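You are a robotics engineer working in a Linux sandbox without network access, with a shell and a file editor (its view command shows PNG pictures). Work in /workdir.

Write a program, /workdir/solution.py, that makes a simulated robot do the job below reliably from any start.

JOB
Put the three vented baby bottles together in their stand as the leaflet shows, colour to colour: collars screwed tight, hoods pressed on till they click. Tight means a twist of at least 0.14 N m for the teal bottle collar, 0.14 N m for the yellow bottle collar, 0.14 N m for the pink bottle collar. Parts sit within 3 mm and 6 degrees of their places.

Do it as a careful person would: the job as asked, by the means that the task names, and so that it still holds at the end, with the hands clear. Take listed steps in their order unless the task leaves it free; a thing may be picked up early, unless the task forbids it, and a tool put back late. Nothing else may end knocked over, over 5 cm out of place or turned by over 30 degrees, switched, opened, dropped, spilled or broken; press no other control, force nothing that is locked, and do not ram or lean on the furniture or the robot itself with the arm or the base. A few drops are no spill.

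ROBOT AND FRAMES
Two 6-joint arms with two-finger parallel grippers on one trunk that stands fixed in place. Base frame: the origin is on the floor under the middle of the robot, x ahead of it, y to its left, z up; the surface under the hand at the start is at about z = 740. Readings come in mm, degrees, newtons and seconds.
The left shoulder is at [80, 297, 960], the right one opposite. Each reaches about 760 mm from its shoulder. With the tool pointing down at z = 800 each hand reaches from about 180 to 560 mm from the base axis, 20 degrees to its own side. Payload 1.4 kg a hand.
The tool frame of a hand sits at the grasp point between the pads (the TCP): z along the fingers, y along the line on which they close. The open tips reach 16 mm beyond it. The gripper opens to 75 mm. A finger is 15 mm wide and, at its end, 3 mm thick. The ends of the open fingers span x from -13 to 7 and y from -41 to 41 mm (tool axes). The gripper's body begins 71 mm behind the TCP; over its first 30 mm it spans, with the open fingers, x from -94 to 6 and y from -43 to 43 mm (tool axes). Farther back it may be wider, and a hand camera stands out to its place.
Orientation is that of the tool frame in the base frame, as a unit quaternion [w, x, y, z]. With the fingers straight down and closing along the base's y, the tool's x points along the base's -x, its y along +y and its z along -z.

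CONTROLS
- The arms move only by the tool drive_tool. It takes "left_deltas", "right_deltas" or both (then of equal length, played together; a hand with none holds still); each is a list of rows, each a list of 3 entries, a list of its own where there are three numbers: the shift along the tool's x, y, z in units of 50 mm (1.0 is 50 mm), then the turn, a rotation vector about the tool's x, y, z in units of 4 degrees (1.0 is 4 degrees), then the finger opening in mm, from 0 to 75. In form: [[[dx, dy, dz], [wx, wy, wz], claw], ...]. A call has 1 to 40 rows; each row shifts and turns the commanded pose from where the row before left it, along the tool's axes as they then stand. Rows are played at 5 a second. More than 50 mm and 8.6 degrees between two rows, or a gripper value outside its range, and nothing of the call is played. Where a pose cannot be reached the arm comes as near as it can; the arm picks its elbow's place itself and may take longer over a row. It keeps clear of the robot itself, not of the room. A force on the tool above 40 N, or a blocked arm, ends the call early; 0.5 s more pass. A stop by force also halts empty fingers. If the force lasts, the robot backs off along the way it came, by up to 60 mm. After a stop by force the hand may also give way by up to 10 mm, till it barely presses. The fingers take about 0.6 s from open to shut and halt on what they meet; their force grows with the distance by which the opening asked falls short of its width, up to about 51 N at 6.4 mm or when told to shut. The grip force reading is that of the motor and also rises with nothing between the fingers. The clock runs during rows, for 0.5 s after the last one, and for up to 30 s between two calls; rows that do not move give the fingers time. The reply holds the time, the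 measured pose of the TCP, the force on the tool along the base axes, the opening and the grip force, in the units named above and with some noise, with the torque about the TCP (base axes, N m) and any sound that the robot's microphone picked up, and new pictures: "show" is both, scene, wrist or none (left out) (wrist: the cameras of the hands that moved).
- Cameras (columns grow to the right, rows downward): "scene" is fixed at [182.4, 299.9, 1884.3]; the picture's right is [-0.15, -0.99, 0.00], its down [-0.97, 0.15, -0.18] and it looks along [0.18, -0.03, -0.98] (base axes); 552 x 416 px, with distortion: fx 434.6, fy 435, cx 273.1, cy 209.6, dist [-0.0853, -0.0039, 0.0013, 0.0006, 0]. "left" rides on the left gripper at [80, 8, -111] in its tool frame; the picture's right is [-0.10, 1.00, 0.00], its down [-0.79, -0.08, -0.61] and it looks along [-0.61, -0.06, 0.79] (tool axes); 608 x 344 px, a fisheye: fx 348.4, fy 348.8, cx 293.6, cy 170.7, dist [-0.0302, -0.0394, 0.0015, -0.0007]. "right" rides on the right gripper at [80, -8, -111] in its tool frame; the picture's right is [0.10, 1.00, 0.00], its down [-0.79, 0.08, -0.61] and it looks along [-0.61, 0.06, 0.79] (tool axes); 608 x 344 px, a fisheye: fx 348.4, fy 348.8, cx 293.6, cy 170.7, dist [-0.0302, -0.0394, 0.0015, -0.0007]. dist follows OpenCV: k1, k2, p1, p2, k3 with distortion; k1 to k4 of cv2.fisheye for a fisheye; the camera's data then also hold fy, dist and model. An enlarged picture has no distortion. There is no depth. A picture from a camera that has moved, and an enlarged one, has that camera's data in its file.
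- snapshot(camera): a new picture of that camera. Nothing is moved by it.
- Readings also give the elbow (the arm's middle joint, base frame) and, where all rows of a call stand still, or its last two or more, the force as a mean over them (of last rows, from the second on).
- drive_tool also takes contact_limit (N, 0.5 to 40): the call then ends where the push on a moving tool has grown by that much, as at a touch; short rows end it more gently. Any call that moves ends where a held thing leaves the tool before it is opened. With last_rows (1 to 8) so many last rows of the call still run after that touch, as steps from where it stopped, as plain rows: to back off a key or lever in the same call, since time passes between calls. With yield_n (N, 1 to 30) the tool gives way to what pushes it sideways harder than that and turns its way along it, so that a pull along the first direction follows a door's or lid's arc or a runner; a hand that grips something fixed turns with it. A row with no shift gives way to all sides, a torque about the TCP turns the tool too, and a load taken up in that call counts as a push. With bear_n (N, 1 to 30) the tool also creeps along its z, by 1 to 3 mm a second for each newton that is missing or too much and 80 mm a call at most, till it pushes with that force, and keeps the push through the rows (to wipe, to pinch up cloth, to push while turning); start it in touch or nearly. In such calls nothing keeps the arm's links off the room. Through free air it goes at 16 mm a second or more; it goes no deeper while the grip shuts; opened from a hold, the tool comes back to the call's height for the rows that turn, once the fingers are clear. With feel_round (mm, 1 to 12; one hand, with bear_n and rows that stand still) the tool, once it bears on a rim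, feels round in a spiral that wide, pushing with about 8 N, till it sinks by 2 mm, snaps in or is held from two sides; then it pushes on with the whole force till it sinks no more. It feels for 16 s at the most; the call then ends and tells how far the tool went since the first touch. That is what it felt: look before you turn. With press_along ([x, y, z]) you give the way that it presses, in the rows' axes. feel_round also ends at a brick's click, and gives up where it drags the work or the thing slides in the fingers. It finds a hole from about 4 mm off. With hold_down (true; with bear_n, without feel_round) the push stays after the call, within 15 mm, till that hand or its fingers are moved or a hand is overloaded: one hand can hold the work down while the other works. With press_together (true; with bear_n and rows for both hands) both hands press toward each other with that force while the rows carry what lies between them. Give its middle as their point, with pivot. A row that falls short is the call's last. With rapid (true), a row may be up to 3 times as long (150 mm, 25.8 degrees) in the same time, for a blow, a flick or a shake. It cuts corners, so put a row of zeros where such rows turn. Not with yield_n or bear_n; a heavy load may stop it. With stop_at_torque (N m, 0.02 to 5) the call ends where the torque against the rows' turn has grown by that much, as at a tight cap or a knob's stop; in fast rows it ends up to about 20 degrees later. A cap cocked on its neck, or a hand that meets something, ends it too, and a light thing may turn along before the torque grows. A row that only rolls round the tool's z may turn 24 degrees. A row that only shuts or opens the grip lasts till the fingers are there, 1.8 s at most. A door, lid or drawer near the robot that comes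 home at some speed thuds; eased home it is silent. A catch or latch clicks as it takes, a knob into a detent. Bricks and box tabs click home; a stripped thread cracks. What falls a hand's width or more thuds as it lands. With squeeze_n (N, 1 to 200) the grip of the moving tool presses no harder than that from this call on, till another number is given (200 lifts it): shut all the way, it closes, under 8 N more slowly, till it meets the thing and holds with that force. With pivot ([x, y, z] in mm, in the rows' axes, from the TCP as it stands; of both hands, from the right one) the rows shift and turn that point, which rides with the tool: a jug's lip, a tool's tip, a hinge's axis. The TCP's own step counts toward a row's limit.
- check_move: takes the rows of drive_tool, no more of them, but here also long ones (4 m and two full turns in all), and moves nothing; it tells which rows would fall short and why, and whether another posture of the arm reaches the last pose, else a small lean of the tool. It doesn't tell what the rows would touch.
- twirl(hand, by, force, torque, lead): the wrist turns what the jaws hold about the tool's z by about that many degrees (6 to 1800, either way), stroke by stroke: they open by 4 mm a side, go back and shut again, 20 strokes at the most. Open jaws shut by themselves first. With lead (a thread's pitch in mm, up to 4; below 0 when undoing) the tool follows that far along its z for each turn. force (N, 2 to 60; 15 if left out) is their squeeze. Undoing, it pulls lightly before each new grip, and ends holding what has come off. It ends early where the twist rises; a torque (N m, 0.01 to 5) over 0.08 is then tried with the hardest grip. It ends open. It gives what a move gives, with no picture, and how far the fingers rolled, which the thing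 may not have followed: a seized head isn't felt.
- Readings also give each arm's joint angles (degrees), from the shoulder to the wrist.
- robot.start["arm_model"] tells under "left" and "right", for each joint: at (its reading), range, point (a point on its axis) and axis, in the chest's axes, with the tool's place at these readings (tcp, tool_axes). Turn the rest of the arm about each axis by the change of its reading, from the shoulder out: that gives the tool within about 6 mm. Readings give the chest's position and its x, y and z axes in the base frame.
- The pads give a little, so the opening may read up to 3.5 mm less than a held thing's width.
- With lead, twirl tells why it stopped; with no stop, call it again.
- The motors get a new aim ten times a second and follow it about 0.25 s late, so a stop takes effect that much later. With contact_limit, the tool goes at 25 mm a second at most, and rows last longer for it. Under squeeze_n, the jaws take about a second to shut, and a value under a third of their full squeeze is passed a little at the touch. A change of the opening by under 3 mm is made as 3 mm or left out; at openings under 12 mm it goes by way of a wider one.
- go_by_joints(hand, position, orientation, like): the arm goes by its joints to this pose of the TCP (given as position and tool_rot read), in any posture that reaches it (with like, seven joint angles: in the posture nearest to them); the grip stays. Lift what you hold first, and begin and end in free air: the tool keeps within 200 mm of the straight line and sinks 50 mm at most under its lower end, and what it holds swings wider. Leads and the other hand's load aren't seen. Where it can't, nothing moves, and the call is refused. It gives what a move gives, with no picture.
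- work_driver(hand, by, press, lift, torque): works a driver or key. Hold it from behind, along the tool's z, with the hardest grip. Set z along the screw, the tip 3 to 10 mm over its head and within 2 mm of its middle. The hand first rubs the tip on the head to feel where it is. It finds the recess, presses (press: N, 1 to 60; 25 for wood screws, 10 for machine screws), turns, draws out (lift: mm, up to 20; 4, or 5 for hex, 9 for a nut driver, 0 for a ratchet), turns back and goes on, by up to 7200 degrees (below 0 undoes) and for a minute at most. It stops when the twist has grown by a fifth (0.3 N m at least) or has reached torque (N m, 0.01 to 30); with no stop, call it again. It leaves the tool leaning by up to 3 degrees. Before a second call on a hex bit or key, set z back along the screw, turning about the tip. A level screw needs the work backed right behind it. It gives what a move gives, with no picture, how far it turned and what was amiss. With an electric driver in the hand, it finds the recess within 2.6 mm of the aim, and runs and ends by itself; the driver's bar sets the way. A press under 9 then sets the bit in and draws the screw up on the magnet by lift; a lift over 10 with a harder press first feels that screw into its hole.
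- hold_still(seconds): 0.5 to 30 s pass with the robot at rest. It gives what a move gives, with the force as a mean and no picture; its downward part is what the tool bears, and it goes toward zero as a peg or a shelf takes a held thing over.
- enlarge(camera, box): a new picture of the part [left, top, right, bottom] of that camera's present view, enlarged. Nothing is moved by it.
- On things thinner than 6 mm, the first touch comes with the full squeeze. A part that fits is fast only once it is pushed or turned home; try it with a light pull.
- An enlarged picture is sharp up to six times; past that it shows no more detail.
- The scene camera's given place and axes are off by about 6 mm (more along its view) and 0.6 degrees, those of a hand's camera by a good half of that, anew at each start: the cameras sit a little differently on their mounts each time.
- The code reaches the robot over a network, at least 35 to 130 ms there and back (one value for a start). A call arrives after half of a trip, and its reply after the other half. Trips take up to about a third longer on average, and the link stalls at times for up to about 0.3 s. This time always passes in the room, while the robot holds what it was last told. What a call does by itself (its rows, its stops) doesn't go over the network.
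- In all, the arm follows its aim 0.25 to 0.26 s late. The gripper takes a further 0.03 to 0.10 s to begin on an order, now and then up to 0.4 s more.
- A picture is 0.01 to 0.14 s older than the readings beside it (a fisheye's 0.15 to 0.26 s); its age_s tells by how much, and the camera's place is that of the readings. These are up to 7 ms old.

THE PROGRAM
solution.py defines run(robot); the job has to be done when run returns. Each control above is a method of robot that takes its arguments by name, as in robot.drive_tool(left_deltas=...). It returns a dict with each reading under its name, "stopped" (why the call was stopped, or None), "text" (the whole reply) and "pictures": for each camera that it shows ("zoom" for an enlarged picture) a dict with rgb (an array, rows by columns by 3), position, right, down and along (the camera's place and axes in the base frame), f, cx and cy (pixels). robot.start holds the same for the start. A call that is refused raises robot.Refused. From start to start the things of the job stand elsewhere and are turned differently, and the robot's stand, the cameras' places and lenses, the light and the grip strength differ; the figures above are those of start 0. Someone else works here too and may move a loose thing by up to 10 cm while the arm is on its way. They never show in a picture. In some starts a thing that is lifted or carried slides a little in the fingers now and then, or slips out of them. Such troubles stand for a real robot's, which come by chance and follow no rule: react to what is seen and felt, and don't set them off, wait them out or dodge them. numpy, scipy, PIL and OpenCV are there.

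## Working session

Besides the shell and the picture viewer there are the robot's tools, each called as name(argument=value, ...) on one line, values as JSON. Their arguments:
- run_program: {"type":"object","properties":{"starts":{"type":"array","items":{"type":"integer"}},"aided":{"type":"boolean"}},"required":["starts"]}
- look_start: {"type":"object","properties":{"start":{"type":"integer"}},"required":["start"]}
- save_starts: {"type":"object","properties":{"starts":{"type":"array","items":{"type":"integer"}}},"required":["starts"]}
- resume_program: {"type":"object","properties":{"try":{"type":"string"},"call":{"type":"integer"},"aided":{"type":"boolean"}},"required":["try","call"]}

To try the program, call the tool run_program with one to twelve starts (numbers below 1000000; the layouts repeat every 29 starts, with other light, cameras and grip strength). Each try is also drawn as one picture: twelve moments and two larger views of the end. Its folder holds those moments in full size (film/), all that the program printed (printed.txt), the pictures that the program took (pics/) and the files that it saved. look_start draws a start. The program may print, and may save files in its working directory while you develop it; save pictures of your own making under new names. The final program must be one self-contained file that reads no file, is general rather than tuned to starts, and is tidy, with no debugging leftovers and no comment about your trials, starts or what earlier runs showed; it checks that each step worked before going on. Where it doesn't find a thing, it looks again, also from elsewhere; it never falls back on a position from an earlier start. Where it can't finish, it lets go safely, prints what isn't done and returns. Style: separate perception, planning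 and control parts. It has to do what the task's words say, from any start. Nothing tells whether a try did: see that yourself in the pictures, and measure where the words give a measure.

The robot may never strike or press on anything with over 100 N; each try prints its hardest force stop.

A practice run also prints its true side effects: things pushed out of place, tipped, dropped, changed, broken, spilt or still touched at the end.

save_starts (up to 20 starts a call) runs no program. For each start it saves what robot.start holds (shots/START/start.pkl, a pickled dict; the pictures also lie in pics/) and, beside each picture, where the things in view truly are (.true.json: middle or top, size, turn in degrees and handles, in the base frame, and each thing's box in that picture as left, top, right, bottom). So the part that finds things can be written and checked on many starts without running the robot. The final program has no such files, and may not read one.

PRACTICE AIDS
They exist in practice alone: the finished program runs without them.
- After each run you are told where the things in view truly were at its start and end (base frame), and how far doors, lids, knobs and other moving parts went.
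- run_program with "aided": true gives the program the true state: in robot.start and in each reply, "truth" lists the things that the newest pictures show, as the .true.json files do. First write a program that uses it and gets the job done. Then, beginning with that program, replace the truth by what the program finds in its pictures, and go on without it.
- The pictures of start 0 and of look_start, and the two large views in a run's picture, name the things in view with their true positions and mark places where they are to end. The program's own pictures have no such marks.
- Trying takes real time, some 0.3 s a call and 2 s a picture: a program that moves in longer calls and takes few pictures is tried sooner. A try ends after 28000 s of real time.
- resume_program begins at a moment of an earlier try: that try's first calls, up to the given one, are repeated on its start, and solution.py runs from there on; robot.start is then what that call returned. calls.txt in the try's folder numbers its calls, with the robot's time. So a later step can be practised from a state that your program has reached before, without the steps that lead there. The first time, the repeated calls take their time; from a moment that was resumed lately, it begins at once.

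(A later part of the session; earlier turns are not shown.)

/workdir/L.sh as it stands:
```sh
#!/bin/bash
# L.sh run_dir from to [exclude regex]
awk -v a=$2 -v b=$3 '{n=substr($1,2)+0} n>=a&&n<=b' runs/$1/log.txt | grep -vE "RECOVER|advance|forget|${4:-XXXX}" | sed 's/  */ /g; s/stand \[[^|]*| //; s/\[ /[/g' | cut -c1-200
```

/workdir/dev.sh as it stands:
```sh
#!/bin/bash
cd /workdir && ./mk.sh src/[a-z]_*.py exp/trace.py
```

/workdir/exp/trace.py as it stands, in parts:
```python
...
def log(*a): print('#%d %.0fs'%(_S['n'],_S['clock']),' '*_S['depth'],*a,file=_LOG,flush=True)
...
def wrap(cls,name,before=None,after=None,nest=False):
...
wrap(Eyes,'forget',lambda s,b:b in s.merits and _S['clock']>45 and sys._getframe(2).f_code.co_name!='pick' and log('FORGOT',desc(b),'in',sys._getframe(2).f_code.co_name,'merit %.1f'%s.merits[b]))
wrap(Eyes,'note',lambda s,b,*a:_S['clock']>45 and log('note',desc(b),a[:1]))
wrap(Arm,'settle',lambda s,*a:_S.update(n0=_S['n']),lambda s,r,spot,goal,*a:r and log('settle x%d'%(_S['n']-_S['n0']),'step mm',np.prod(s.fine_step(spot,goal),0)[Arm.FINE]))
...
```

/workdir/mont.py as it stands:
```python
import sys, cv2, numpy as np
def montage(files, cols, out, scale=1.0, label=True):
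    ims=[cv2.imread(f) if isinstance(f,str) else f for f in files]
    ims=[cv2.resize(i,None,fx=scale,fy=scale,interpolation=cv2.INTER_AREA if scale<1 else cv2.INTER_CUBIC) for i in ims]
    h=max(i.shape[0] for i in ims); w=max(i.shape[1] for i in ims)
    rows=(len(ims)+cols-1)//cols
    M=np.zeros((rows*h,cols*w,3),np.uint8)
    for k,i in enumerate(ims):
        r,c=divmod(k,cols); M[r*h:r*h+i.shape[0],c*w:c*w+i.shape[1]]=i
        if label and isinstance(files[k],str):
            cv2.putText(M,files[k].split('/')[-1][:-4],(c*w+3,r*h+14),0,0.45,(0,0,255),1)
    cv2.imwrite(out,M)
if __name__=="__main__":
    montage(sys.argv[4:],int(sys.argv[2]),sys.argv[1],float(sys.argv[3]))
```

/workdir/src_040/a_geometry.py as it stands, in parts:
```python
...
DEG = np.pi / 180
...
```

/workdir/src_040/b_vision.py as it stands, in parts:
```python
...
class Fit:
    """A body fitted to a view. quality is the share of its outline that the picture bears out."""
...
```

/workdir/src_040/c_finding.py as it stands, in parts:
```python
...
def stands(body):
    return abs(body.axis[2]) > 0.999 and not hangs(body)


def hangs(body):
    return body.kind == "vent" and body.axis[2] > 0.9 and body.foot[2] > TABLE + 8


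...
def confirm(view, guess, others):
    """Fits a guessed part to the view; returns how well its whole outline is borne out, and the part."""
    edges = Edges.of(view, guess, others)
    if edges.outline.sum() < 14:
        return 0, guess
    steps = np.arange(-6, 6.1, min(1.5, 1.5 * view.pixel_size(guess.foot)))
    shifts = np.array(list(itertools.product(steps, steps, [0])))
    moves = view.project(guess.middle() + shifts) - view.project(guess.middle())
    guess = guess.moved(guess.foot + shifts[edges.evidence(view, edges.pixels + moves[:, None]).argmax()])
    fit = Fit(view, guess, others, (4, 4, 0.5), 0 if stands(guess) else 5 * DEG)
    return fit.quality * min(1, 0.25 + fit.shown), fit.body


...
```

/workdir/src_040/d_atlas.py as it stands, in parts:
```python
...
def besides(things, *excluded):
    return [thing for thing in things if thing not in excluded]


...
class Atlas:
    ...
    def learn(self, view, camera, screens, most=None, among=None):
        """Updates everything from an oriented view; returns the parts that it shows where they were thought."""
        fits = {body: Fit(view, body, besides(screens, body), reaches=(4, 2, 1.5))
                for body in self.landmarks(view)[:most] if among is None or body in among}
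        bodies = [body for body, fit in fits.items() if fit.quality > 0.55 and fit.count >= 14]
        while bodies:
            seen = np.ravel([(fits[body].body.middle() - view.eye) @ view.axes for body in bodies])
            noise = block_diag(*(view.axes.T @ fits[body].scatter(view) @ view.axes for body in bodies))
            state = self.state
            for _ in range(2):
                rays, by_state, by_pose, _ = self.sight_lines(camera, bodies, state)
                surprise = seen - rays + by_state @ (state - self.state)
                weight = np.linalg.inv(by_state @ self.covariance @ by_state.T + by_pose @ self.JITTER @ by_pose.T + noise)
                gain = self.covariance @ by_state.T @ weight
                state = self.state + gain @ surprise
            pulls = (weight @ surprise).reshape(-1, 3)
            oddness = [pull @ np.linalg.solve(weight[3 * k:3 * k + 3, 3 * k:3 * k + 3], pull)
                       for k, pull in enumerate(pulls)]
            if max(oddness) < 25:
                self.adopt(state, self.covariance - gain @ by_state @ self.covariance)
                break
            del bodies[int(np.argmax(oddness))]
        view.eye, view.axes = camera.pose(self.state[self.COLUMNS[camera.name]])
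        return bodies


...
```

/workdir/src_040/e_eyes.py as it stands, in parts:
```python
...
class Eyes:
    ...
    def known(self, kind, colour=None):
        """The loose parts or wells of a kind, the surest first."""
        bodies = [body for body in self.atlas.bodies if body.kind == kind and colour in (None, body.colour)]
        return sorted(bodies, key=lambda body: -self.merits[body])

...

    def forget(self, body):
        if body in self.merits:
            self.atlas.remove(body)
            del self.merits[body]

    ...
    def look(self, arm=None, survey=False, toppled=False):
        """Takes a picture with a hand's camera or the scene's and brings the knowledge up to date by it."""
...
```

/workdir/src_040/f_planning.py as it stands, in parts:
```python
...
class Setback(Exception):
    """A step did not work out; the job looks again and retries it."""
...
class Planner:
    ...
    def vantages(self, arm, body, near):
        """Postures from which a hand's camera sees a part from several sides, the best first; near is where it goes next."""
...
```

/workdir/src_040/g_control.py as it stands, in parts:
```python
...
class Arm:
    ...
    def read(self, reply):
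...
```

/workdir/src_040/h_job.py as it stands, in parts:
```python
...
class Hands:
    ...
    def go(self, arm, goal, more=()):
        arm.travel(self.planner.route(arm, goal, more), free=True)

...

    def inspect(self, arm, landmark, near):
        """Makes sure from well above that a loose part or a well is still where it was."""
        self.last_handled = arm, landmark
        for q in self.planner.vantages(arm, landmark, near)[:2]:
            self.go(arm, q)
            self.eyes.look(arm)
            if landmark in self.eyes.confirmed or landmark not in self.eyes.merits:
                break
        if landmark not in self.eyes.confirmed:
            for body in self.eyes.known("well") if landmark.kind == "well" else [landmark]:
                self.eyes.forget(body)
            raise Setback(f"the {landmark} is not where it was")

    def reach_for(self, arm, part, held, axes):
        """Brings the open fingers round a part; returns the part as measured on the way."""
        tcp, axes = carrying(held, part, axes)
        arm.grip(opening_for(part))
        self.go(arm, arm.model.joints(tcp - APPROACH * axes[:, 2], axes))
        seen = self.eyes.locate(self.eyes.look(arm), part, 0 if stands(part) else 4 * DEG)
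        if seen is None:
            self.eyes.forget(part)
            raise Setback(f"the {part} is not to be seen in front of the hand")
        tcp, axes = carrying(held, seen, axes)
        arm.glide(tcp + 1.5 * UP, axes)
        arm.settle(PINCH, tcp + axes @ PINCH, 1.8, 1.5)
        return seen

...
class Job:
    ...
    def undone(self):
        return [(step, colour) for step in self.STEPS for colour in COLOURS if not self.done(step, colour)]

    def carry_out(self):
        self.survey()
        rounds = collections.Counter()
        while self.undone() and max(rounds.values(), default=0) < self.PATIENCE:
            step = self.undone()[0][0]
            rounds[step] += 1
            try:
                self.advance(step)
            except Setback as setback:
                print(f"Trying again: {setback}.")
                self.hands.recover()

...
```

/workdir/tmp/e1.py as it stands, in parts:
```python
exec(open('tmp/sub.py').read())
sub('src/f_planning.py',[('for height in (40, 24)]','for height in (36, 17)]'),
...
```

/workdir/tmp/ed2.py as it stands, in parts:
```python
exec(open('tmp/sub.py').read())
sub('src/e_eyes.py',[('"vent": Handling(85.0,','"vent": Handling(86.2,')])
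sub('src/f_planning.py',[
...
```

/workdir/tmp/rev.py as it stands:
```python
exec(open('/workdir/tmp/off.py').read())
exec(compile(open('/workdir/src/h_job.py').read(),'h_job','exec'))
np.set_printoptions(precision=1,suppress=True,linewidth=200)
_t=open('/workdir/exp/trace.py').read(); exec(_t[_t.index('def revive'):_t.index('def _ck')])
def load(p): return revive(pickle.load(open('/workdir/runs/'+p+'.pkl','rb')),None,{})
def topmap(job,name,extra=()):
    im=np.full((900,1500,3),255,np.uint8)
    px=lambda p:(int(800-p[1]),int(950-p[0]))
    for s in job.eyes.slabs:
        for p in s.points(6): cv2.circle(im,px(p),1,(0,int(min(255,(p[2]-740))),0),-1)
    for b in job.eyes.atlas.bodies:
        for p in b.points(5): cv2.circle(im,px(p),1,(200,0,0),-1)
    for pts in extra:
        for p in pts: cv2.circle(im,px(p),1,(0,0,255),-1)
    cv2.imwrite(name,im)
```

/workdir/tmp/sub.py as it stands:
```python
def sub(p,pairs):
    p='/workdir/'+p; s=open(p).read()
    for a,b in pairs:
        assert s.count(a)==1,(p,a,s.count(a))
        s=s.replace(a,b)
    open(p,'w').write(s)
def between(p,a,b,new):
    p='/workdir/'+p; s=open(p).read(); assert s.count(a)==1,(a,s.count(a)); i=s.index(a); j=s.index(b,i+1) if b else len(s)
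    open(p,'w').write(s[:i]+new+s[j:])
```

```bash
cd /workdir && ./L.sh 040_start12 555 600 'settle|gap' | head -40; echo; ./L.sh 040_start10 150 335 'settle|gap|held q' | head -90
```

```text
#556 1207s held q [69 69 70 65 63] d [-0.1 0. -0.1] ang 0.1 
#556 1207s sight capped lean 23 est [3.7 0.1 30.4] tilt [-0.6 -0.2] q71
#559 1212s held q [73 73 76 73 75] d [0.2 -0.1 0. ] ang 0.4 
#559 1212s sight capped lean 23 est [-0. -0.5 -0.5] tilt [0.3 0.1] q76
#559 1212s lowered True F [-0.2 -0.3 5.2]
#562 1217s onseat pink capped q0.75 n169 d [0.3 -0.2 0.5] ax [0.2 -0.2] 
#562 1217s truth: teat [281 28 878] t0 z858.0 | tube [281 29 827] t0 z784.0 | bottle [281 29 802] t0 z748.0 | collar [281 29 854] t0 z844.0
#562 1217s PICK Move(1 right teal hood@[547.2 -18.4 740. ] lean28 )
#572 1237s INSERT right teal well@[439.8 37. 739.4]
#576 1244s FORGOT teal well@[439.8 37. 739.4] in inspect merit 95.0
#576 1244s FORGOT yellow well@[360.8 32.6 739.7] in inspect merit 76.0
#576 1244s FORGOT pink well@[280.9 27.6 740. ] in inspect merit 46.0
#576 1244s >>> Trying again: the teal well is not where it was.
#578 1249s SEARCH [teal well, yellow well, pink well]
#580 1252s note yellow well@[361.2 32.8 739.9] (0.782608687877655,)
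#580 1252s note teal well@[440.6 36.9 739.9] (0.739912211894989,)
#591 1266s note pink well@[280.7 27.4 740. ] (0.90625,)
#593 1272s searched; missing []
#593 1272s INSERT right teal well@[439.8 36.9 739.8]
#599 1285s held q [80] d [0.8 0.2 1.4] ang 1.1 
#599 1285s sight hood lean 29 est [-1.5 1.9 48.4] tilt [0.8 -1. ] ERR [0.9 -0.6 -2.1] truetilt 0 q80

#150 308s INSERT left teal well@[485.1 175.2 739.8]
#154 318s sight vent lean 34 est [-0.2 -3. 86.9] tilt [-0.2 1.1] ERR [-1.2 -0.7 0.4] truetilt 1 q86
#156 322s sight vent lean 34 est [0.4 1.2 15.1] tilt [0.1 -0.1] ERR [-1.2 -0.4 0.6] truetilt 0 q83
#161 332s sight vent lean 34 est [2.7 -0.3 16.1] tilt [-0.4 -0.2] ERR [-1.2 -0.7 0.6] truetilt 1 q83
#163 334s sight vent lean 33 est [-1. -0.5 0.5] tilt [0.4 0.1] ERR [-2.2 -0.9 0. ] truetilt 0 q89
#163 334s lowered True F [-2.5 0.6 1.1]
#166 339s locate teal bottle q0.73 n63 d [2. -1.4 0.6] 
#166 339s onseat vent q0.81 n69 d [-0.1 -0.5 -0.2] ax [-0.5 0.3] 
#166 339s truth: bottle [485 169 802] t0 z748.0 | tube [485 169 827] t0 z784.0
#166 339s PICK Move(49 left vent@[520.7 431. 743. ] ax[54.2 -10.1 15.6] lean120 vent@[290. 82.5 743.8] ax[-0. -56. 11.9])
#180 378s PUT_DOWN left vent@[290. 82.5 743.8] ax[-0. -56. 11.9]
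#187 395s note vent@[290.7 83.3 743.8] ax[-0. -56. 11.9] (3,)
#187 395s PICK Move(5 left vent@[290.7 83.3 743.8] ax[-0. -56. 11.9] lean64 )
#191 404s FORGOT vent@[290.7 83.3 743.8] ax[-0. -56. 11.9] in inspect merit 3.0
#191 404s >>> Trying again: the vent is not where it was.
#194 409s SEARCH [vent]
#196 411s onseat vent q0.50 n61 d [-0.2 0.5 -0.7] ax [2.5 -1.4] FAILED
#198 419s onseat vent q0.00 n0 d [0. 0. 0.] ax [0. 0.] FAILED
#200 428s note vent@[289.6 78.6 748.3] ax[-11.5 -55.8 5.9] (0.7112032771110535,)
#200 428s onseat vent q0.45 n83 d [4.6 -0.2 2.7] ax [0.6 -1.2] FAILED
#205 439s onseat vent q0.52 n24 d [2.6 -2.2 -5.4] ax [-5.9 -5.3] FAILED
#207 445s onseat vent q0.45 n51 d [-3.4 1.1 -1.3] ax [-17.7 1.2] FAILED
#209 450s onseat vent q0.53 n59 d [-2.7 -0.3 3.6] ax [7.4 3.4] FAILED
#211 455s onseat vent q0.00 n0 d [0. 0. 0.] ax [0. 0.] FAILED
#213 460s onseat vent q0.00 n0 d [0. 0. 0.] ax [0. 0.] FAILED
#215 464s onseat vent q0.00 n0 d [0. 0. 0.] ax [0. 0.] FAILED
#217 470s onseat vent q0.00 n0 d [0. 0. 0.] ax [0. 0.] FAILED
#220 480s onseat vent q0.57 n28 d [1.6 -1.2 -3.1] ax [1. 6.4] FAILED
#222 486s onseat vent q0.62 n8 d [1.4 -0.4 0.4] ax [0.7 -0.2] FAILED
#224 492s onseat vent q0.00 n0 d [0. 0. 0.] ax [0. 0.] FAILED
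#226 497s onseat vent q0.00 n0 d [0. 0. 0.] ax [0. 0.] FAILED
#226 497s searched; missing [vent]
#226 497s PICK Move(6 left vent@[289.7 79.5 748.4] ax[-11.5 -55.8 5.9] lean64 )
#231 513s FORGOT vent@[289.7 79.5 748.4] ax[-11.5 -55.8 5.9] in inspect merit 0.7
#231 513s >>> Trying again: the vent is not where it was.
#234 518s >>> Trying again: no vent is to be seen.
#236 520s SEARCH [vent]
#238 523s onseat vent q0.59 n62 d [3.6 -0.8 -2. ] ax [9.1 -0.4] FAILED
#240 531s onseat vent q0.00 n0 d [0. 0. 0.] ax [0. 0.] FAILED
#242 540s note vent@[289.8 80.5 747.9] ax[-11.2 -55.8 6.5] (0.695652186870575,)
#242 540s onseat vent q0.56 n58 d [2.6 -1.8 2. ] ax [0.6 -2.2] FAILED
#247 551s onseat vent q0.53 n24 d [2.6 -2.2 -5.4] ax [-5.9 -5.4] FAILED
#249 557s FORGOT vent@[290.4 82.1 748.1] ax[-11.2 -55.8 6.5] in discover merit 0.7
#249 557s note vent@[288.5 83.3 744. ] ax[-9. -55.4 11.6] (0.6330593228340149,)
#249 557s onseat vent q0.00 n0 d [0. 0. 0.] ax [0. 0.] FAILED
#251 563s onseat vent q0.59 n32 d [3.4 -0.4 -4.9] ax [2.4 8.7] FAILED
#253 568s onseat vent q0.00 n0 d [0. 0. 0.] ax [0. 0.] FAILED
#255 573s onseat vent q0.53 n23 d [3. -0.5 -3.6] ax [8.2 -4.8] FAILED
#257 578s onseat vent q0.67 n36 d [2.2 -2.8 -5. ] ax [-6.4 -1.4] FAILED
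#259 584s onseat vent q0.00 n0 d [0. 0. 0.] ax [0. 0.] FAILED
#262 593s searched; missing []
#262 593s PICK Move(5 left vent@[289. 82.1 742.6] ax[-9. -55.4 11.6] lean64 )
#272 618s INSERT left yellow well@[485.2 95.3 740. ]
#276 627s sight vent lean 60 est [0.3 -0.1 85.6] tilt [-4.6 1. ] ERR [3.7 -0.8 0.1] truetilt 5 q86
#278 631s sight vent lean 60 est [-0.5 1. 13.9] tilt [-0.3 -0.1] ERR [3.8 0.1 -0.6] truetilt 0 q79
#283 641s sight vent lean 60 est [3. 0.1 17. ] tilt [-0.7 -0.2] ERR [3.3 0.2 -0.5] truetilt 1 q74
#285 644s locate yellow bottle q0.64 n92 d [0.7 -0.7 -0.3] 
#285 644s sight vent lean 65 est [-0.6 -0.4 3.7] tilt [5.6 0.5] ERR [2.3 0.4 -0.7] truetilt 5 q73
#285 644s lowered False F [-2.3 1.2 0.7]
#287 647s locate yellow bottle q0.65 n99 d [0.9 -0.9 0.1] 
#287 647s sight vent lean 65 est [-0.7 -0.6 11.5] tilt [0.5 -0. ] ERR [2.1 0.2 -0. ] truetilt 0 q74
#290 652s sight vent lean 65 est [4. -0. 16.] tilt [-0.9 -0.1] ERR [4.4 0. 0.5] truetilt 1 q75
#294 659s sight vent lean 69 est [-2. -0.6 4.2] tilt [5. 0.9] ERR [1.2 0.1 -0.2] truetilt 4 q83
#294 659s lowered False F [-2.4 0.8 2.4]
#296 662s locate yellow bottle q0.58 n102 d [0.8 0.6 0.2] 
#296 662s sight vent lean 69 est [-1. 0.2 11.6] tilt [0. -0.2] ERR [1.8 -0.3 0.1] truetilt 1 q79
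#298 665s locate yellow bottle q0.59 n98 d [-2.4 1.4 -0. ] 
#298 665s sight vent lean 69 est [6.9 -0. 20.1] tilt [-2.1 -0.4] ERR [3.9 -1.2 0.6] truetilt 3 q81
#304 677s sight vent lean 75 est [-1.2 1.3 4.1] tilt [5.8 -1. ] ERR [1.8 0.5 -0.2] truetilt 5 q81
#304 677s lowered False F [-1.6 1.1 1.4]
#306 680s locate yellow bottle q0.79 n72 d [1.6 -2.1 0.6] 
#306 680s sight vent lean 75 est [-0.4 0. 12.9] tilt [0. 0.] ERR [1. -0.3 0.4] truetilt 0 q84
#312 692s locate yellow bottle q0.79 n70 d [1.5 -1.8 0.9] 
#312 692s sight vent lean 75 est [1.9 0.2 15. ] tilt [-0.4 -0.2] ERR [2. 0.2 0.5] truetilt 1 q77
#315 697s sight vent lean 79 est [-1.7 -0.3 4.4] tilt [5.1 0.2] ERR [0.5 0.1 -0. ] truetilt 5 q89
#315 697s lowered False F [-2.3 0.9 1.3]
#318 702s onseat vent q0.80 n66 d [-0.2 -0.2 2.1] ax [11.7 -7.2] 
#320 706s onseat vent q0.84 n79 d [0.2 -0.1 1.1] ax [9.5 -5.4] 
#322 712s onseat vent q0.75 n80 d [-1. -0.4 0.8] ax [3.8 -1.8] 
#322 712s note vent@[474.7 100.5 786.4] ax[9.5 -5.4 56.2] (3,)
#322 712s truth: bottle [484 90 802] t0 z748.0 | tube [478 93 830] t11 z783.0
#322 712s >>> Trying again: the vent doesn't sit right.
#324 714s PICK Move(1 left vent@[474.7 100.5 786.4] ax[9.5 -5.4 56.2] lean34 )
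#329 722s locate vent q0.79 n77 d [4.2 -2.3 -0.5] ax [6.3 -3.6] 
#334 736s INSERT left yellow well@[487.7 93.7 740. ]
```

```bash
cd /workdir && python3 - <<'E'
import json,glob
for i in range(20):
    T={}
    for c in ('scene','left','right'):
        for t in json.load(open(f'shots/{i}/pics/000_{c}.true.json'))['things']: T[(t['name'],tuple(t['centre']))]=t
    for t in T.values():
        if t.get('tilt',0)>3 or ('tube' in t['name'] and t['foot_top_z'][0]>745): print(i,t['name'],t['centre'],t['tilt'],t['foot_top_z'],t.get('size'))
E
python3 mont.py tmp/a.png 2 1.0 runs/040_start10/v0189.jpg runs/040_start10/v0191.jpg runs/040_start10/v0229.jpg runs/040_start10/v0231.jpg runs/040_start12/v0574.jpg runs/040_start12/v0576.jpg
```

```text
5 vent tube [500.0, 525.0, 798.0] 9 [751.0, 845.0] [38.0, 38.0, 87.0]
10 vent tube [562.0, 416.0, 755.0] 73 [722.0, 788.0] [38.0, 38.0, 87.0]
11 vent tube [515.0, 578.0, 799.0] 1 [755.0, 843.0] [38.0, 38.0, 87.0]
14 vent tube [518.0, 366.0, 799.0] 0 [756.0, 843.0] [38.0, 38.0, 87.0]
```

View /workdir/tmp/a.png

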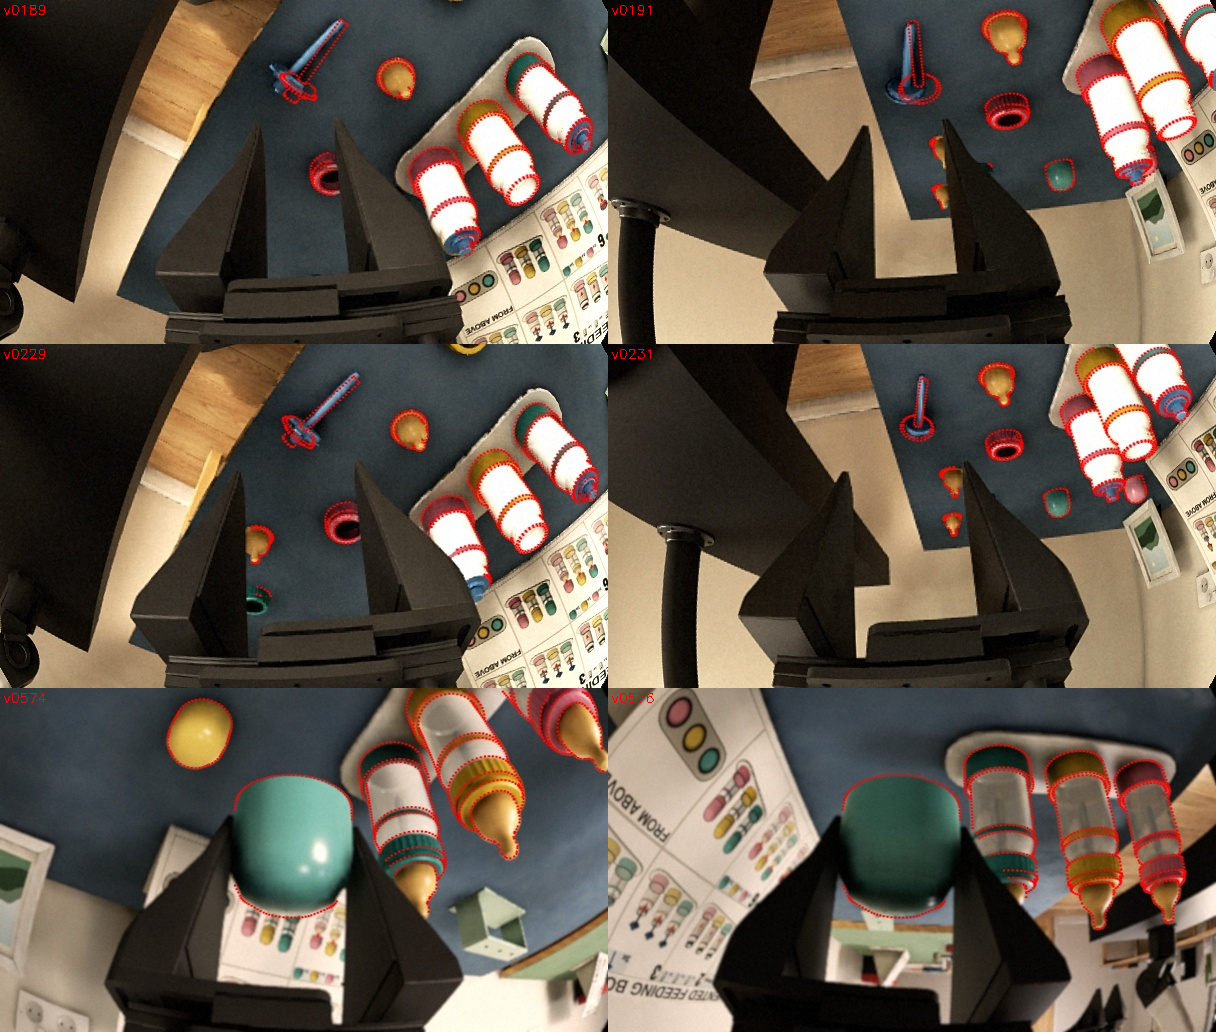

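```bash
cd /workdir && python3 - <<'E'
exec(open('tmp/sub.py').read())
between('src/h_job.py','    def inspect(self, arm, landmark, near):','    def reach_for(','''    def inspect(self, arm, landmark, near):
        """Makes sure from well above that a loose part or the stand is still where it was, or finds it close by."""
        self.last_handled = arm, landmark
        group = self.eyes.known("well") if landmark.kind == "well" else [landmark]
        for q in self.planner.vantages(arm, landmark, near):
            self.go(arm, q)
            self.eyes.look(arm, toppled=not stands(landmark))
            if landmark not in self.eyes.merits:
                break
            if set(group) & set(self.eyes.confirmed):
                return
            self.eyes.doubt(group)
        for body in group:
            self.eyes.forget(body)
        raise Setback(f"the {landmark} is not where it was")

''')
sub('src/h_job.py',[('''        while self.undone() and max(rounds.values(), default=0) < self.PATIENCE:
            step = self.undone()[0][0]
            rounds[step] += 1
''','''        while self.undone():
            step = self.undone()[0][0]
            rounds[step] += 1
            if rounds[step] > self.PATIENCE:
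                raise Setback(f"the {step}s take too many tries")
''')])
sub('src/e_eyes.py',[('''    def forget(self, body):
''','''    def doubt(self, bodies):
        """Has these parts count as missing, so that the next views are searched for them."""
        self.merits.update({body: 0.5 for body in bodies if body in self.merits})

    def forget(self, body):
''')])
sub('src/d_atlas.py',[('''        fits = {body: Fit(view, body, besides(screens, body), reaches=(4, 2, 1.5))
''','''        fits = {body: Fit(view, body, besides(screens, body), sway=sway_of(body), reaches=(4, 2, 1.5))
''')])
sub('src/c_finding.py',[('''def hangs(body):
''','''def sway_of(body):
    """By how much a part may have swung or rolled."""
    return 0 if stands(body) else 4.5 * DEG


def hangs(body):
'''),('(4, 4, 0.5), 0 if stands(guess) else 5 * DEG)','(4, 4, 0.5), sway_of(guess))')])
sub('src/h_job.py',[('part, 0 if stands(part) else 4 * DEG)','part, sway_of(part))')])
sub('exp/trace.py',[("wrap(Eyes,'note',","wrap(Eyes,'doubt',lambda s,b:log('DOUBT',*map(desc,b)))\nwrap(Eyes,'note',")])
E
cat tmp/sub.py; sed -n 28,52p src/h_job.py; echo "RESUME='/workdir/runs/040_start6/ck0171.pkl'; STOP_AT='teat'" > exp/options.py; ./dev.sh
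```

```text
def sub(p,pairs):
    p='/workdir/'+p; s=open(p).read()
    for a,b in pairs:
        assert s.count(a)==1,(p,a,s.count(a))
        s=s.replace(a,b)
    open(p,'w').write(s)
def between(p,a,b,new):
    p='/workdir/'+p; s=open(p).read(); assert s.count(a)==1,(a,s.count(a)); i=s.index(a); j=s.index(b,i+1) if b else len(s)
    open(p,'w').write(s[:i]+new+s[j:])
        if np.abs(arm.q - goal).max() > 5 * DEG:
            self.go(arm, goal)

    def use(self, side):
        self.park(self.other(self.arms[side]))
        return self.arms[side]

    def inspect(self, arm, landmark, near):
        """Makes sure from well above that a loose part or the stand is still where it was, or finds it close by."""
        self.last_handled = arm, landmark
        group = self.eyes.known("well") if landmark.kind == "well" else [landmark]
        for q in self.planner.vantages(arm, landmark, near):
            self.go(arm, q)
            self.eyes.look(arm, toppled=not stands(landmark))
            if landmark not in self.eyes.merits:
                break
            if set(group) & set(self.eyes.confirmed):
                return
            self.eyes.doubt(group)
        for body in group:
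            self.eyes.forget(body)
        raise Setback(f"the {landmark} is not where it was")

    def reach_for(self, arm, part, held, axes):
        """Brings the open fingers round a part; returns the part as measured on the way."""
built 2340
```

resume_program(try="040_start6", call=171, aided=true)

```text
start 6: the program ran to its end; ended at 467 s after 63 calls; force stops 0; side effects: none; picture: runs/041_start6/film.png
truly, at the start (base frame, mm): bottle stand middle [334.0, 43.0, 756.0], turned -96.0 degrees; teal vented bottle middle [318.0, 252.0, 794.0], turned 128.0 degrees; vent tube middle [557.0, 259.0, 783.0], turned -14.0 degrees; latex teat middle [318.0, -253.0, 760.0], turned -5.0 degrees; yellow vented bottle middle [332.0, 352.0, 794.0], turned 96.0 degrees; vent tube middle [375.0, 474.0, 783.0], turned -129.0 degrees; latex teat middle [525.0, -222.0, 760.0], turned 70.0 degrees; pink vented bottle middle [460.0, 233.0, 794.0], turned -101.0 degrees; vent tube middle [618.0, 408.0, 783.0], turned -70.0 degrees; latex teat middle [748.0, -180.0, 760.0], turned -108.0 degrees; teal bottle collar middle [526.0, -84.0, 750.0], turned -22.0 degrees; teal teat hood middle [296.0, -189.0, 762.0], turned -95.0 degrees; yellow bottle collar middle [647.0, -135.0, 750.0], turned 162.0 degrees; yellow teat hood middle [472.0, 37.0, 762.0], turned 179.0 degrees; pink bottle collar middle [425.0, -164.0, 750.0], turned 173.0 degrees; pink teat hood middle [431.0, -292.0, 762.0], turned 166.0 degrees
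truly, at the end (base frame, mm): bottle stand middle [334.0, 43.0, 756.0], turned -96.0 degrees; teal vented bottle middle [342.0, 122.0, 802.0], turned 74.0 degrees; vent tube middle [335.0, 42.0, 827.0], turned -53.0 degrees; latex teat middle [318.0, -253.0, 760.0], turned -5.0 degrees; yellow vented bottle middle [334.0, 43.0, 802.0], turned 24.0 degrees; vent tube middle [342.0, 121.0, 827.0], turned 171.0 degrees; latex teat middle [525.0, -222.0, 760.0], turned 70.0 degrees; pink vented bottle middle [325.0, -37.0, 802.0], turned -161.0 degrees; vent tube middle [324.0, -37.0, 827.0], turned 149.0 degrees; latex teat middle [748.0, -180.0, 760.0], turned -108.0 degrees; teal bottle collar middle [526.0, -84.0, 750.0], turned -22.0 degrees; teal teat hood middle [296.0, -189.0, 762.0], turned -95.0 degrees; yellow bottle collar middle [647.0, -135.0, 750.0], turned 162.0 degrees; yellow teat hood middle [472.0, 37.0, 762.0], turned 179.0 degrees; pink bottle collar middle [425.0, -164.0, 750.0], turned 173.0 degrees; pink teat hood middle [431.0, -292.0, 762.0], turned 166.0 degrees
Trying again: the way leads out of reach.
Not done: teal teat, yellow teat, pink teat, teal collar, yellow collar, pink collar, teal hood, yellow hood, pink hood.
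```

```bash
cd /workdir; ./L.sh 041_start6 0 1000 'settle' | head -60
```

```text
#171 0s PICK Move(0 left vent@[613. 416.2 740.1] lean28 )
#173 346s DOUBT vent@[613. 416.2 740.1]
#175 350s FORGOT vent@[613. 416.5 740.1] in discover merit 0.5
#175 350s note vent@[623.9 413.6 740.1] (0.698798418045044,)
#178 356s FORGOT vent@[623.6 413.9 740.1] in discover merit 0.7
#178 356s note vent@[616.6 416.1 740.2] (0.8509364128112793,)
#183 368s gap 12.9 crept [0.3 0.1 -0.1]
#184 370s INSERT left pink well@[324.1 -30.4 739.8]
#188 382s held q [53 77 76 77 73] d [-2.1 0.2 -1. ] ang 0.4 
#188 382s sight vent lean 28 est [2.9 -0.4 89.3] tilt [-0.9 0.1] ERR [-4.2 0.8 1.8] truetilt 0 q78
#190 386s sight vent lean 28 est [2. -1.5 14.4] tilt [0.5 0.1] ERR [-4.4 0. 1.9] truetilt 0 q87
#195 396s sight vent lean 28 est [2.2 0.1 15.1] tilt [0.4 0. ] ERR [-4.3 -0.5 2.6] truetilt 0 q87
#197 399s held q [71 80 78 77 83] d [-3.7 -0.3 1.5] ang 5.4 
#197 399s locate pink bottle q0.84 n93 d [2.1 -2.8 0.8] 
#197 399s sight vent lean 23 est [-1.1 0. 4.3] tilt [-3.8 0.3] ERR [-6.7 -0.2 1.9] truetilt 6 q84
#197 399s lowered False F [-2. 3.8 2.9]
#199 402s sight vent lean 21 est [1.3 0.1 13.7] tilt [-1.7 -0.3] ERR [-3.8 0.4 3.2] truetilt 2 q91
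#202 407s sight vent lean 21 est [2.1 -0.5 14.3] tilt [-2.3 -0.3] ERR [-3.6 0.3 2.8] truetilt 2 q85
#204 410s held q [63 78 67 78 78] d [-6.3 -0.2 3.8] ang 5.7 
#204 410s locate pink bottle q0.71 n118 d [1.5 -2.8 1.7] 
#204 410s sight vent lean 15 est [3.2 -0.1 1.6] tilt [-6.8 -0.4] ERR [-4.7 -0.1 -0.7] truetilt 11 q79
#204 410s lowered False F [-2.7 2.8 1.3]
#206 412s held q [85] d [-2.9 -0. 1.3] ang 4.4 
#206 412s sight vent lean 11 est [1.7 -1. 13.6] tilt [-4.5 -0. ] ERR [-0.3 0.3 0.2] truetilt 5 q85
#208 415s held q [87] d [1.3 0.1 -2.4] ang 0.6 
#208 415s sight vent lean 10 est [0.4 0.6 16. ] tilt [-5.3 -0.1] ERR [-2.3 0.2 2.6] truetilt 5 q87
#212 423s held q [43 61 54 46 63] d [-14.5 -0.5 -0.9] ang 22.0 
#212 423s locate pink bottle q0.64 n143 d [1.7 -2.5 1.2] 
#212 423s sight vent lean 12 est [7.5 0. 6.4] tilt [-25.6 -0.6] ERR [7.3 1.4 6.4] truetilt 12 q63
#212 423s lowered False F [-2.9 3.8 2.7]
#214 427s held q [68 66 61 54 82] d [7.6 -0.2 3.1] ang 14.4 
#214 427s locate pink bottle q0.64 n158 d [2.2 -1.4 1.9] 
#214 427s sight vent lean 3 est [5. -0.4 8.1] tilt [7.9 1. ] ERR [0.4 1.1 2.9] truetilt 8 q83
#218 437s >>> Trying again: the way leads out of reach.
#220 441s INSERT left pink well@[324. -30.4 739.8]
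#224 450s held q [78] d [3.9 0.6 -2.3] ang 3.3 
#224 450s sight vent lean 6 est [-0.5 0.3 89.6] tilt [3.3 -0.7] ERR [-1.9 0.7 3.1] truetilt 5 q79
#226 454s held q [81] d [-0.8 0.1 1.7] ang 0.9 
#226 454s sight vent lean 6 est [1.1 0.4 13.2] tilt [1. -0.6] ERR [-0.7 0.6 0.7] truetilt 2 q81
#228 457s sight vent lean 6 est [1.6 1.9 12.6] tilt [0.7 -1. ] ERR [-0.7 0.1 0.2] truetilt 2 q90
#231 462s sight vent lean 6 est [0.5 -0.7 0.4] tilt [0.2 1.1] ERR [0.4 -1.1 -0.1] truetilt 1 q96
#231 462s lowered True F [-0.9 1. 0.8]
#234 467s onseat vent q0.80 n74 d [-0.9 -0.1 -2.3] ax [1.3 1.2] 
#234 467s truth: bottle [325 -37 802] t0 z748.0 | tube [324 -37 827] t0 z784.0
#234 467s >>> Not done: teal teat, yellow teat, pink teat, teal collar, yellow collar, pink collar, teal hood, yellow hood, pink hood.
```

```bash
cd /workdir && cat > tmp/w1.py <<'E'
exec(open('/workdir/tmp/rev.py').read())
import glob
np.set_printoptions(precision=1,suppress=True,linewidth=220)
for run in sorted(glob.glob('runs/040_*')+glob.glob('runs/039_*')+glob.glob('runs/038_*')):
    cks=sorted(glob.glob(run+'/ck*.pkl'))
    for ck in (cks[0],cks[-1]):
        J=load(ck[5:-4]); 
        for side in ('left',):
            e=J.rig.arms[side].model.errors
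            print(run[5:],ck[-8:-4],'off',e[:6]/DEG,'flex',e[6:10]/DEG,'shift',e[16:19],e[19:21]/DEG,'mount',e[21:24],e[24:]/DEG)
E
python3 tmp/w1.py | sed 's/  */ /g; s/\[ /[/g'; python3 mont.py tmp/a.png 2 1.3 runs/041_start6/v0173.jpg runs/041_start6/v0175.jpg runs/041_start6/v0190.jpg runs/041_start6/v0197.jpg
```

```text
038_start1 0028 off [1. 0.6 0.1 1.4 0.1 -1.2] flex [0. 0. 0.5 1.4] shift [1.7 0.1 -1.2] [0.1 -1. ] mount [-1.1 -3.3 2.2] [0.3 0. -0.2]
038_start1 0679 off [0.8 0.8 -0. 1.6 0.2 -1.3] flex [0. 0. 0.5 0.9] shift [2. 0.3 -1. ] [0.1 -1.2] mount [-1.3 -3.5 2.3] [0.3 -0. -0.3]
038_start2 0028 off [-1.2 0.7 0.4 2. -2.4 0.5] flex [0. 0. 0.5 1.2] shift [12.6 -9.2 -0.5] [-0.2 -1.2] mount [-1.4 -0.8 1.7] [-0.2 -0.1 0.1]
038_start2 0805 off [-1.5 0.8 0.1 2.4 -2.7 0.2] flex [0. 0. 0.4 0.7] shift [13.6 -8.9 -0.3] [-0.2 -1.2] mount [-1.5 -0.3 1.8] [-0.2 -0.2 0.1]
038_start3 0028 off [0.8 0.1 0.3 3. 2. 0.6] flex [0. 0. 0.6 1.1] shift [6.6 7.3 -0.2] [0.1 -0.2] mount [-1.9 -4.3 3.6] [-0. 0.2 0.3]
038_start3 0790 off [0.7 -0. -0.2 3.9 2. 0.3] flex [0. -0. 0.6 0.6] shift [7.2 6.7 -3.3] [0.2 -0.3] mount [-1.8 -3.8 3.7] [0. 0. 0.4]
038_start4 0028 off [-0.8 -0.2 -0.3 -2.6 -0.7 4.5] flex [0.1 -0. 0.4 1.2] shift [-4.8 -11.5 -0.5] [-0.2 -0.5] mount [-1.6 -0.8 3.2] [0.2 -0.3 0.1]
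038_start4 1430 off [-0.7 -0. 0.3 -3.1 -0.9 4.5] flex [0. -0. 0.4 0.7] shift [-5.4 -13.1 2.7] [-0.2 -0.5] mount [-1.6 -0.6 3.4] [0.2 -0.5 0.1]
039_start10 0026 off [1.1 0.6 -0.1 2.4 1.7 0.2] flex [0. -0. 0.5 0.9] shift [9.6 4.3 -2.6] [0.3 -0.9] mount [0.5 -1.4 -3.3] [0.3 -0.1 0. ]
039_start10 0540 off [0.8 0.6 -0.1 2.9 1.6 -0.1] flex [0. -0. 0.5 0.5] shift [10.6 5.1 -2.6] [0.2 -1. ] mount [0.7 -1.1 -3.3] [0.3 -0.3 0. ]
039_start11 0028 off [-0.2 0.6 0. 1.2 -1.9 0.5] flex [0. 0. 0.5 1. ] shift [9.7 -5.1 -1.6] [-0.1 -1.3] mount [2. 1.3 3. ] [0.2 0. -0.2]
039_start11 0783 off [-0. 0.6 0. 1.1 -1.6 0.7] flex [0. 0. 0.7 1.5] shift [8.8 -4.7 -1.2] [-0. -1.2] mount [2.2 1.1 3. ] [0.1 -0.1 -0.3]
039_start14 0028 off [0.1 0. -0.2 1.3 0.2 -1.6] flex [0. 0. 0.5 1.7] shift [7.6 2.4 -1.3] [0. -0.5] mount [0.5 2.7 -5.2] [0.2 -0.2 -0.3]
039_start14 0621 off [0. 0.3 -0.3 1.4 0.2 -1.6] flex [0. 0. 0.5 1. ] shift [6.8 2.6 -0.1] [0.1 -0.6] mount [0.7 2.6 -5.1] [0.1 -0.5 -0.4]
039_start16 0028 off [0.8 0.5 -0.1 0.9 1. 1.1] flex [0. -0. 0.4 1.2] shift [-4.4 7. -1.1] [0.1 -1. ] mount [0.7 0.6 0.4] [0.2 0. -0.1]
039_start16 0710 off [0.6 0.7 -0.2 1.1 0.9 0.8] flex [0. -0. 0.4 0.6] shift [-4.6 7.9 -1.2] [0.1 -1. ] mount [0.7 0.8 0.5] [0.3 -0. -0.1]
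039_start18 0028 off [0.4 0.2 0.2 2. -0.9 -4. ] flex [0. 0. 0.6 1.2] shift [3.1 2. -1.2] [-0.1 -0.6] mount [-1.4 -0.4 -1.7] [-0.3 0.2 0.1]
039_start18 0823 off [-0. 0.1 -0.2 2.6 -1. -4.6] flex [0. 0.1 0.3 0.9] shift [3.5 2.6 -2.4] [-0. -1.] mount [-1.3 0.2 -1.6] [-0.2 0.1 0.3]
039_start4 0028 off [-0.7 -0. -0.4 -2.6 -0.7 4.6] flex [0. -0. 0.3 1.2] shift [-5.2 -11.6 -0.4] [-0.2 -0.5] mount [-1.6 -0.8 3.2] [0.2 -0.3 0.1]
039_start4 0629 off [-0.9 0.1 0.1 -3.2 -0.7 4.4] flex [0. -0. 0.4 0.7] shift [-6.2 -11.4 3.4] [-0.1 -0.5] mount [-1.6 -0.5 3.5] [0.2 -0.5 0.1]
039_start5 0028 off [0.6 -0.3 0.6 -0.5 2.6 3. ] flex [0. 0. 0.4 1.3] shift [0.9 2.4 -1.3] [0.1 -0.8] mount [4.3 2.5 5. ] [-0.1 -0.2 0.1]
039_start5 0695 off [0.4 -0.2 0.8 -0.9 2.5 2.7] flex [0. 0.1 0.4 1. ] shift [-0.3 2.2 2. ] [0.2 -0.9] mount [4.3 2.3 5.1] [-0.1 -0.3 0. ]
039_start6 0028 off [0.4 0.9 0.7 4.8 -0.1 -0.6] flex [0. 0. 0.7 1.3] shift [21.9 5.3 -0.6] [0.1 -0.9] mount [0.3 -1.8 2. ] [-0.1 0. -0. ]
039_start6 0335 off [0.5 1. -0.4 6.1 -0. -0.6] flex [0. 0.1 0.7 1.2] shift [20.9 6. -3. ] [0.2 -1.2] mount [0.3 -1.5 2.1] [-0. -0. 0.1]
040_start10 0028 off [0.6 0.5 0.4 2.7 1.5 -0.1] flex [0. 0. 0.5 0.9] shift [12.4 5.2 -3. ] [0. -1.3] mount [0.7 -1.3 -3.1] [0.3 -0.2 0. ]
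040_start10 0798 off [0.9 0.6 -0.3 2.9 1.7 -0. ] flex [0. 0. 0.4 0.6] shift [12.5 3.2 -2.5] [0.4 -1. ] mount [0.5 -0.9 -3.1] [0.3 -0.3 0.1]
040_start11 0030 off [-0.1 0.4 0.2 1.3 -1.7 0.6] flex [0. -0. 0.2 0.7] shift [10.8 -5.7 -0.3] [-0. -1.2] mount [2.1 1.2 3.1] [0.1 -0. -0.2]
040_start11 0774 off [-0.4 0.7 0.2 1. -1.9 0.4] flex [0. 0. 0.4 0.9] shift [9.6 -5.7 -0.4] [-0. -1.2] mount [2.2 1.4 3.3] [0.1 -0.2 -0.2]
040_start12 0030 off [0.9 0.6 0.7 3. 2.1 1.7] flex [0. 0. 0.6 0.7] shift [16.2 -1.8 -1.2] [0.1 -1.1] mount [-2.4 -2.1 2.6] [0.1 -0.3 0.1]
040_start12 0646 off [0.9 0.4 0.3 3.6 2.3 1.7] flex [0. 0. 0.4 0.4] shift [16.4 -2.4 -2.6] [0.2 -1.2] mount [-2.4 -1.8 2.8] [0.1 -0.5 0.2]
040_start5 0030 off [0.5 0.1 0.2 -0.1 2.5 3. ] flex [0. 0. 0.5 0.6] shift [0.4 2.8 -2.8] [-0. -0.8] mount [4.3 2.2 5.2] [-0.2 -0.2 0. ]
040_start5 0686 off [0.4 -0.1 0.6 -0.7 2.5 2.7] flex [0. 0.1 0.4 0.8] shift [-0.5 2.1 0.7] [0.2 -0.9] mount [4.4 2.5 5.2] [-0.1 -0.4 0.1]
040_start6 0030 off [0.4 0.7 0.4 5.8 -0. -0.7] flex [0. 0. 0.8 0.7] shift [24.2 4.9 -4.8] [0.1 -1.3] mount [0.4 -1.6 2.3] [-0.1 -0.1 -0. ]
040_start6 0540 off [0.9 0.5 -1.1 6.6 0.1 -0.4] flex [0.1 0. 0.8 -0.9] shift [21.6 8.3 -4.7] [0.1 -1.3] mount [-0.2 -1.7 2.1] [-0. 0.4 0.1]
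040_start7 0030 off [-0.8 0.5 0.2 1.2 -3.5 2.2] flex [0. 0. 0.4 0.8] shift [8.4 -3.4 -1.1] [-0.3 -1.1] mount [1.7 -0.1 -2.4] [-0.1 -0.1 -0.1]
040_start7 0642 off [-1.2 1. 0.5 0.4 -3.5 2.1] flex [0. 0. 0.4 0.9] shift [7. -2. 3.4] [-0.4 -1.1] mount [1.7 -0.5 -2.3] [-0.3 -0.2 -0.2]
040_start8 0028 off [-0.3 -0.2 -0.2 -2.2 -1.2 2.9] flex [0. -0. 0.4 0.4] shift [-7.6 -4.7 -3.1] [-0. -0.6] mount [-2.7 1.3 4.8] [-0. 0. 0.1]
040_start8 0615 off [-0.7 0.3 0.3 -2.9 -1.4 2.3] flex [0. -0. 0.4 0.4] shift [-10.7 -3.6 3.1] [0. -0.8] mount [-2.8 1.5 4.8] [-0. 0. 0.1]
040_start9 0030 off [-0.1 0.1 0.3 2.6 1.6 -2.8] flex [0. 0. 0.5 0.6] shift [16.5 2.9 -2.1] [-0.2 -0.8] mount [-1. -0.6 3.6] [-0.1 0.1 0.1]
040_start9 0721 off [-0. -0. 0.2 2.9 1.6 -2.9] flex [0. 0. 0.4 0.7] shift [15.2 2.4 -2.4] [-0.1 -0.8] mount [-1.2 -0.1 3.7] [0. 0. 0.3]
```

View /workdir/tmp/a.png

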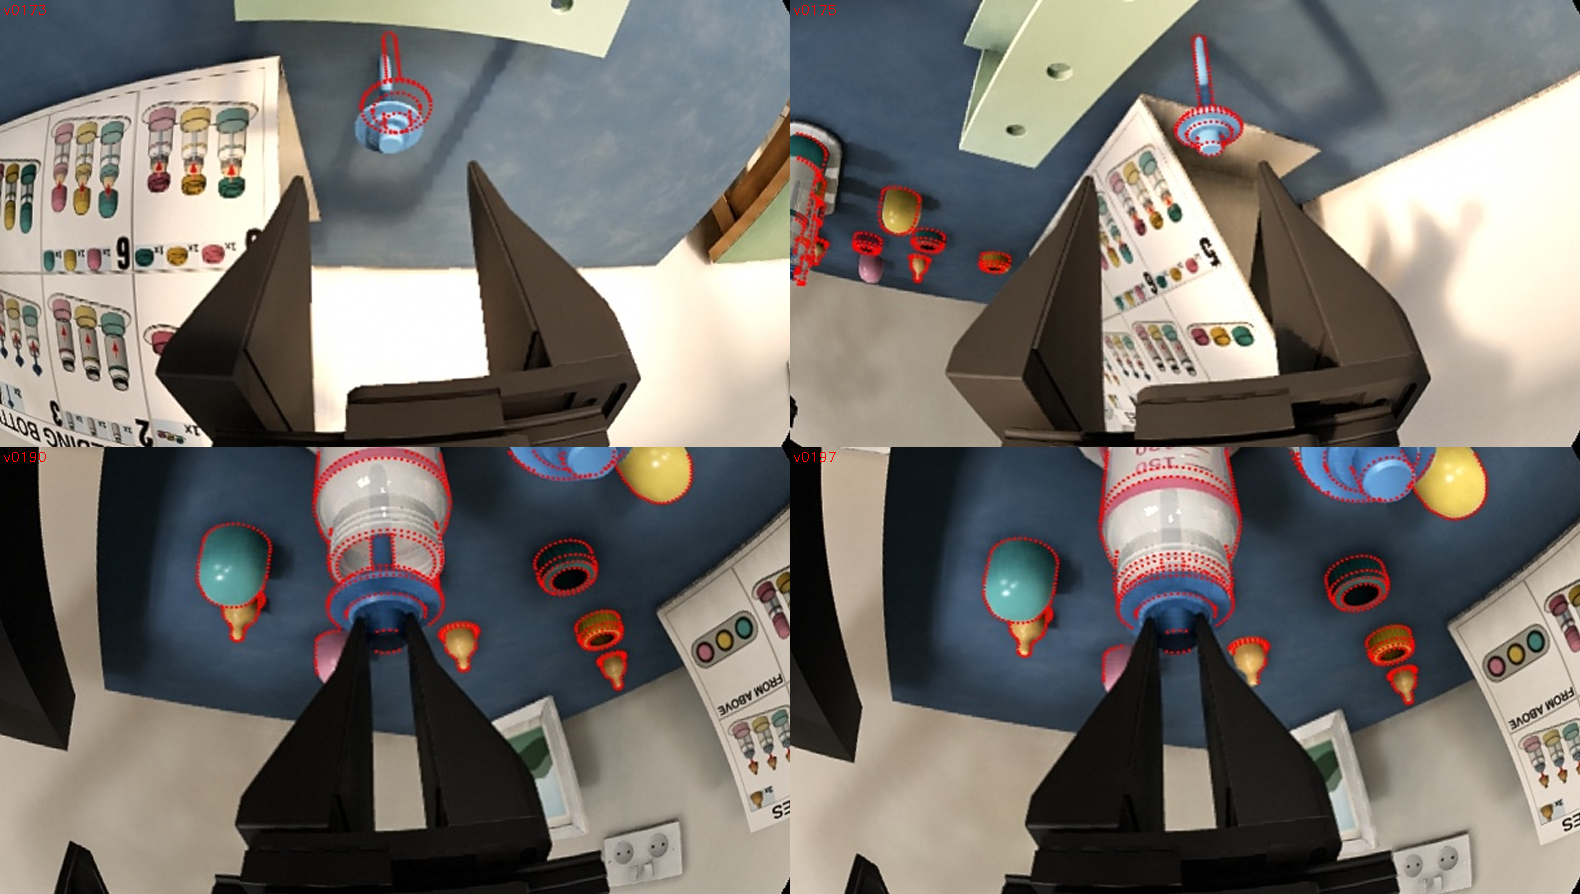

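```bash
cd /workdir; ls tmp/*.py | wc -l; ls exp; ls runs | tr '\n' ' '; du -sh runs
```

```text
54
asm.py
base.py
dev.py
e1.py
e10.py
e11.py
e12.py
e13.py
e14.py
e2.py
e3.py
e4.py
e5.py
e6.py
e7.py
e8.py
e9.py
options.py
paths.py
scr.py
trace.py
vis.py
002_start1 003_start0 004_start0 005_start0 006_start0 007_start0 007_start3 008_start0 009_start0 010_start0 011_start0 012_start0 013_start0 014_start0 015_start0 016_start0 017_start0 018_start0 019_start0 020_start0 021_start0 021_start6 022_start0 022_start6 023_start0 023_start10 024_start11 024_start14 024_start17 024_start2 024_start3 024_start5 024_start6 024_start8 025_start0 025_start6 026_start0 026_start6 027_start0 027_start12 027_start3 027_start6 028_start0 028_start12 029_start0 029_start12 030_start0 030_start12 031_start12 032_start0 032_start12 033_start1 033_start2 033_start3 033_start4 034_start4 035_start4 036_start1 037_start1 037_start2 037_start3 038_start1 038_start2 038_start3 038_start4 039_start10 039_start11 039_start14 039_start16 039_start18 039_start4 039_start5 039_start6 040_start10 040_start11 040_start12 040_start5 040_start6 040_start7 040_start8 040_start9 041_start6 4.1G	runs
```

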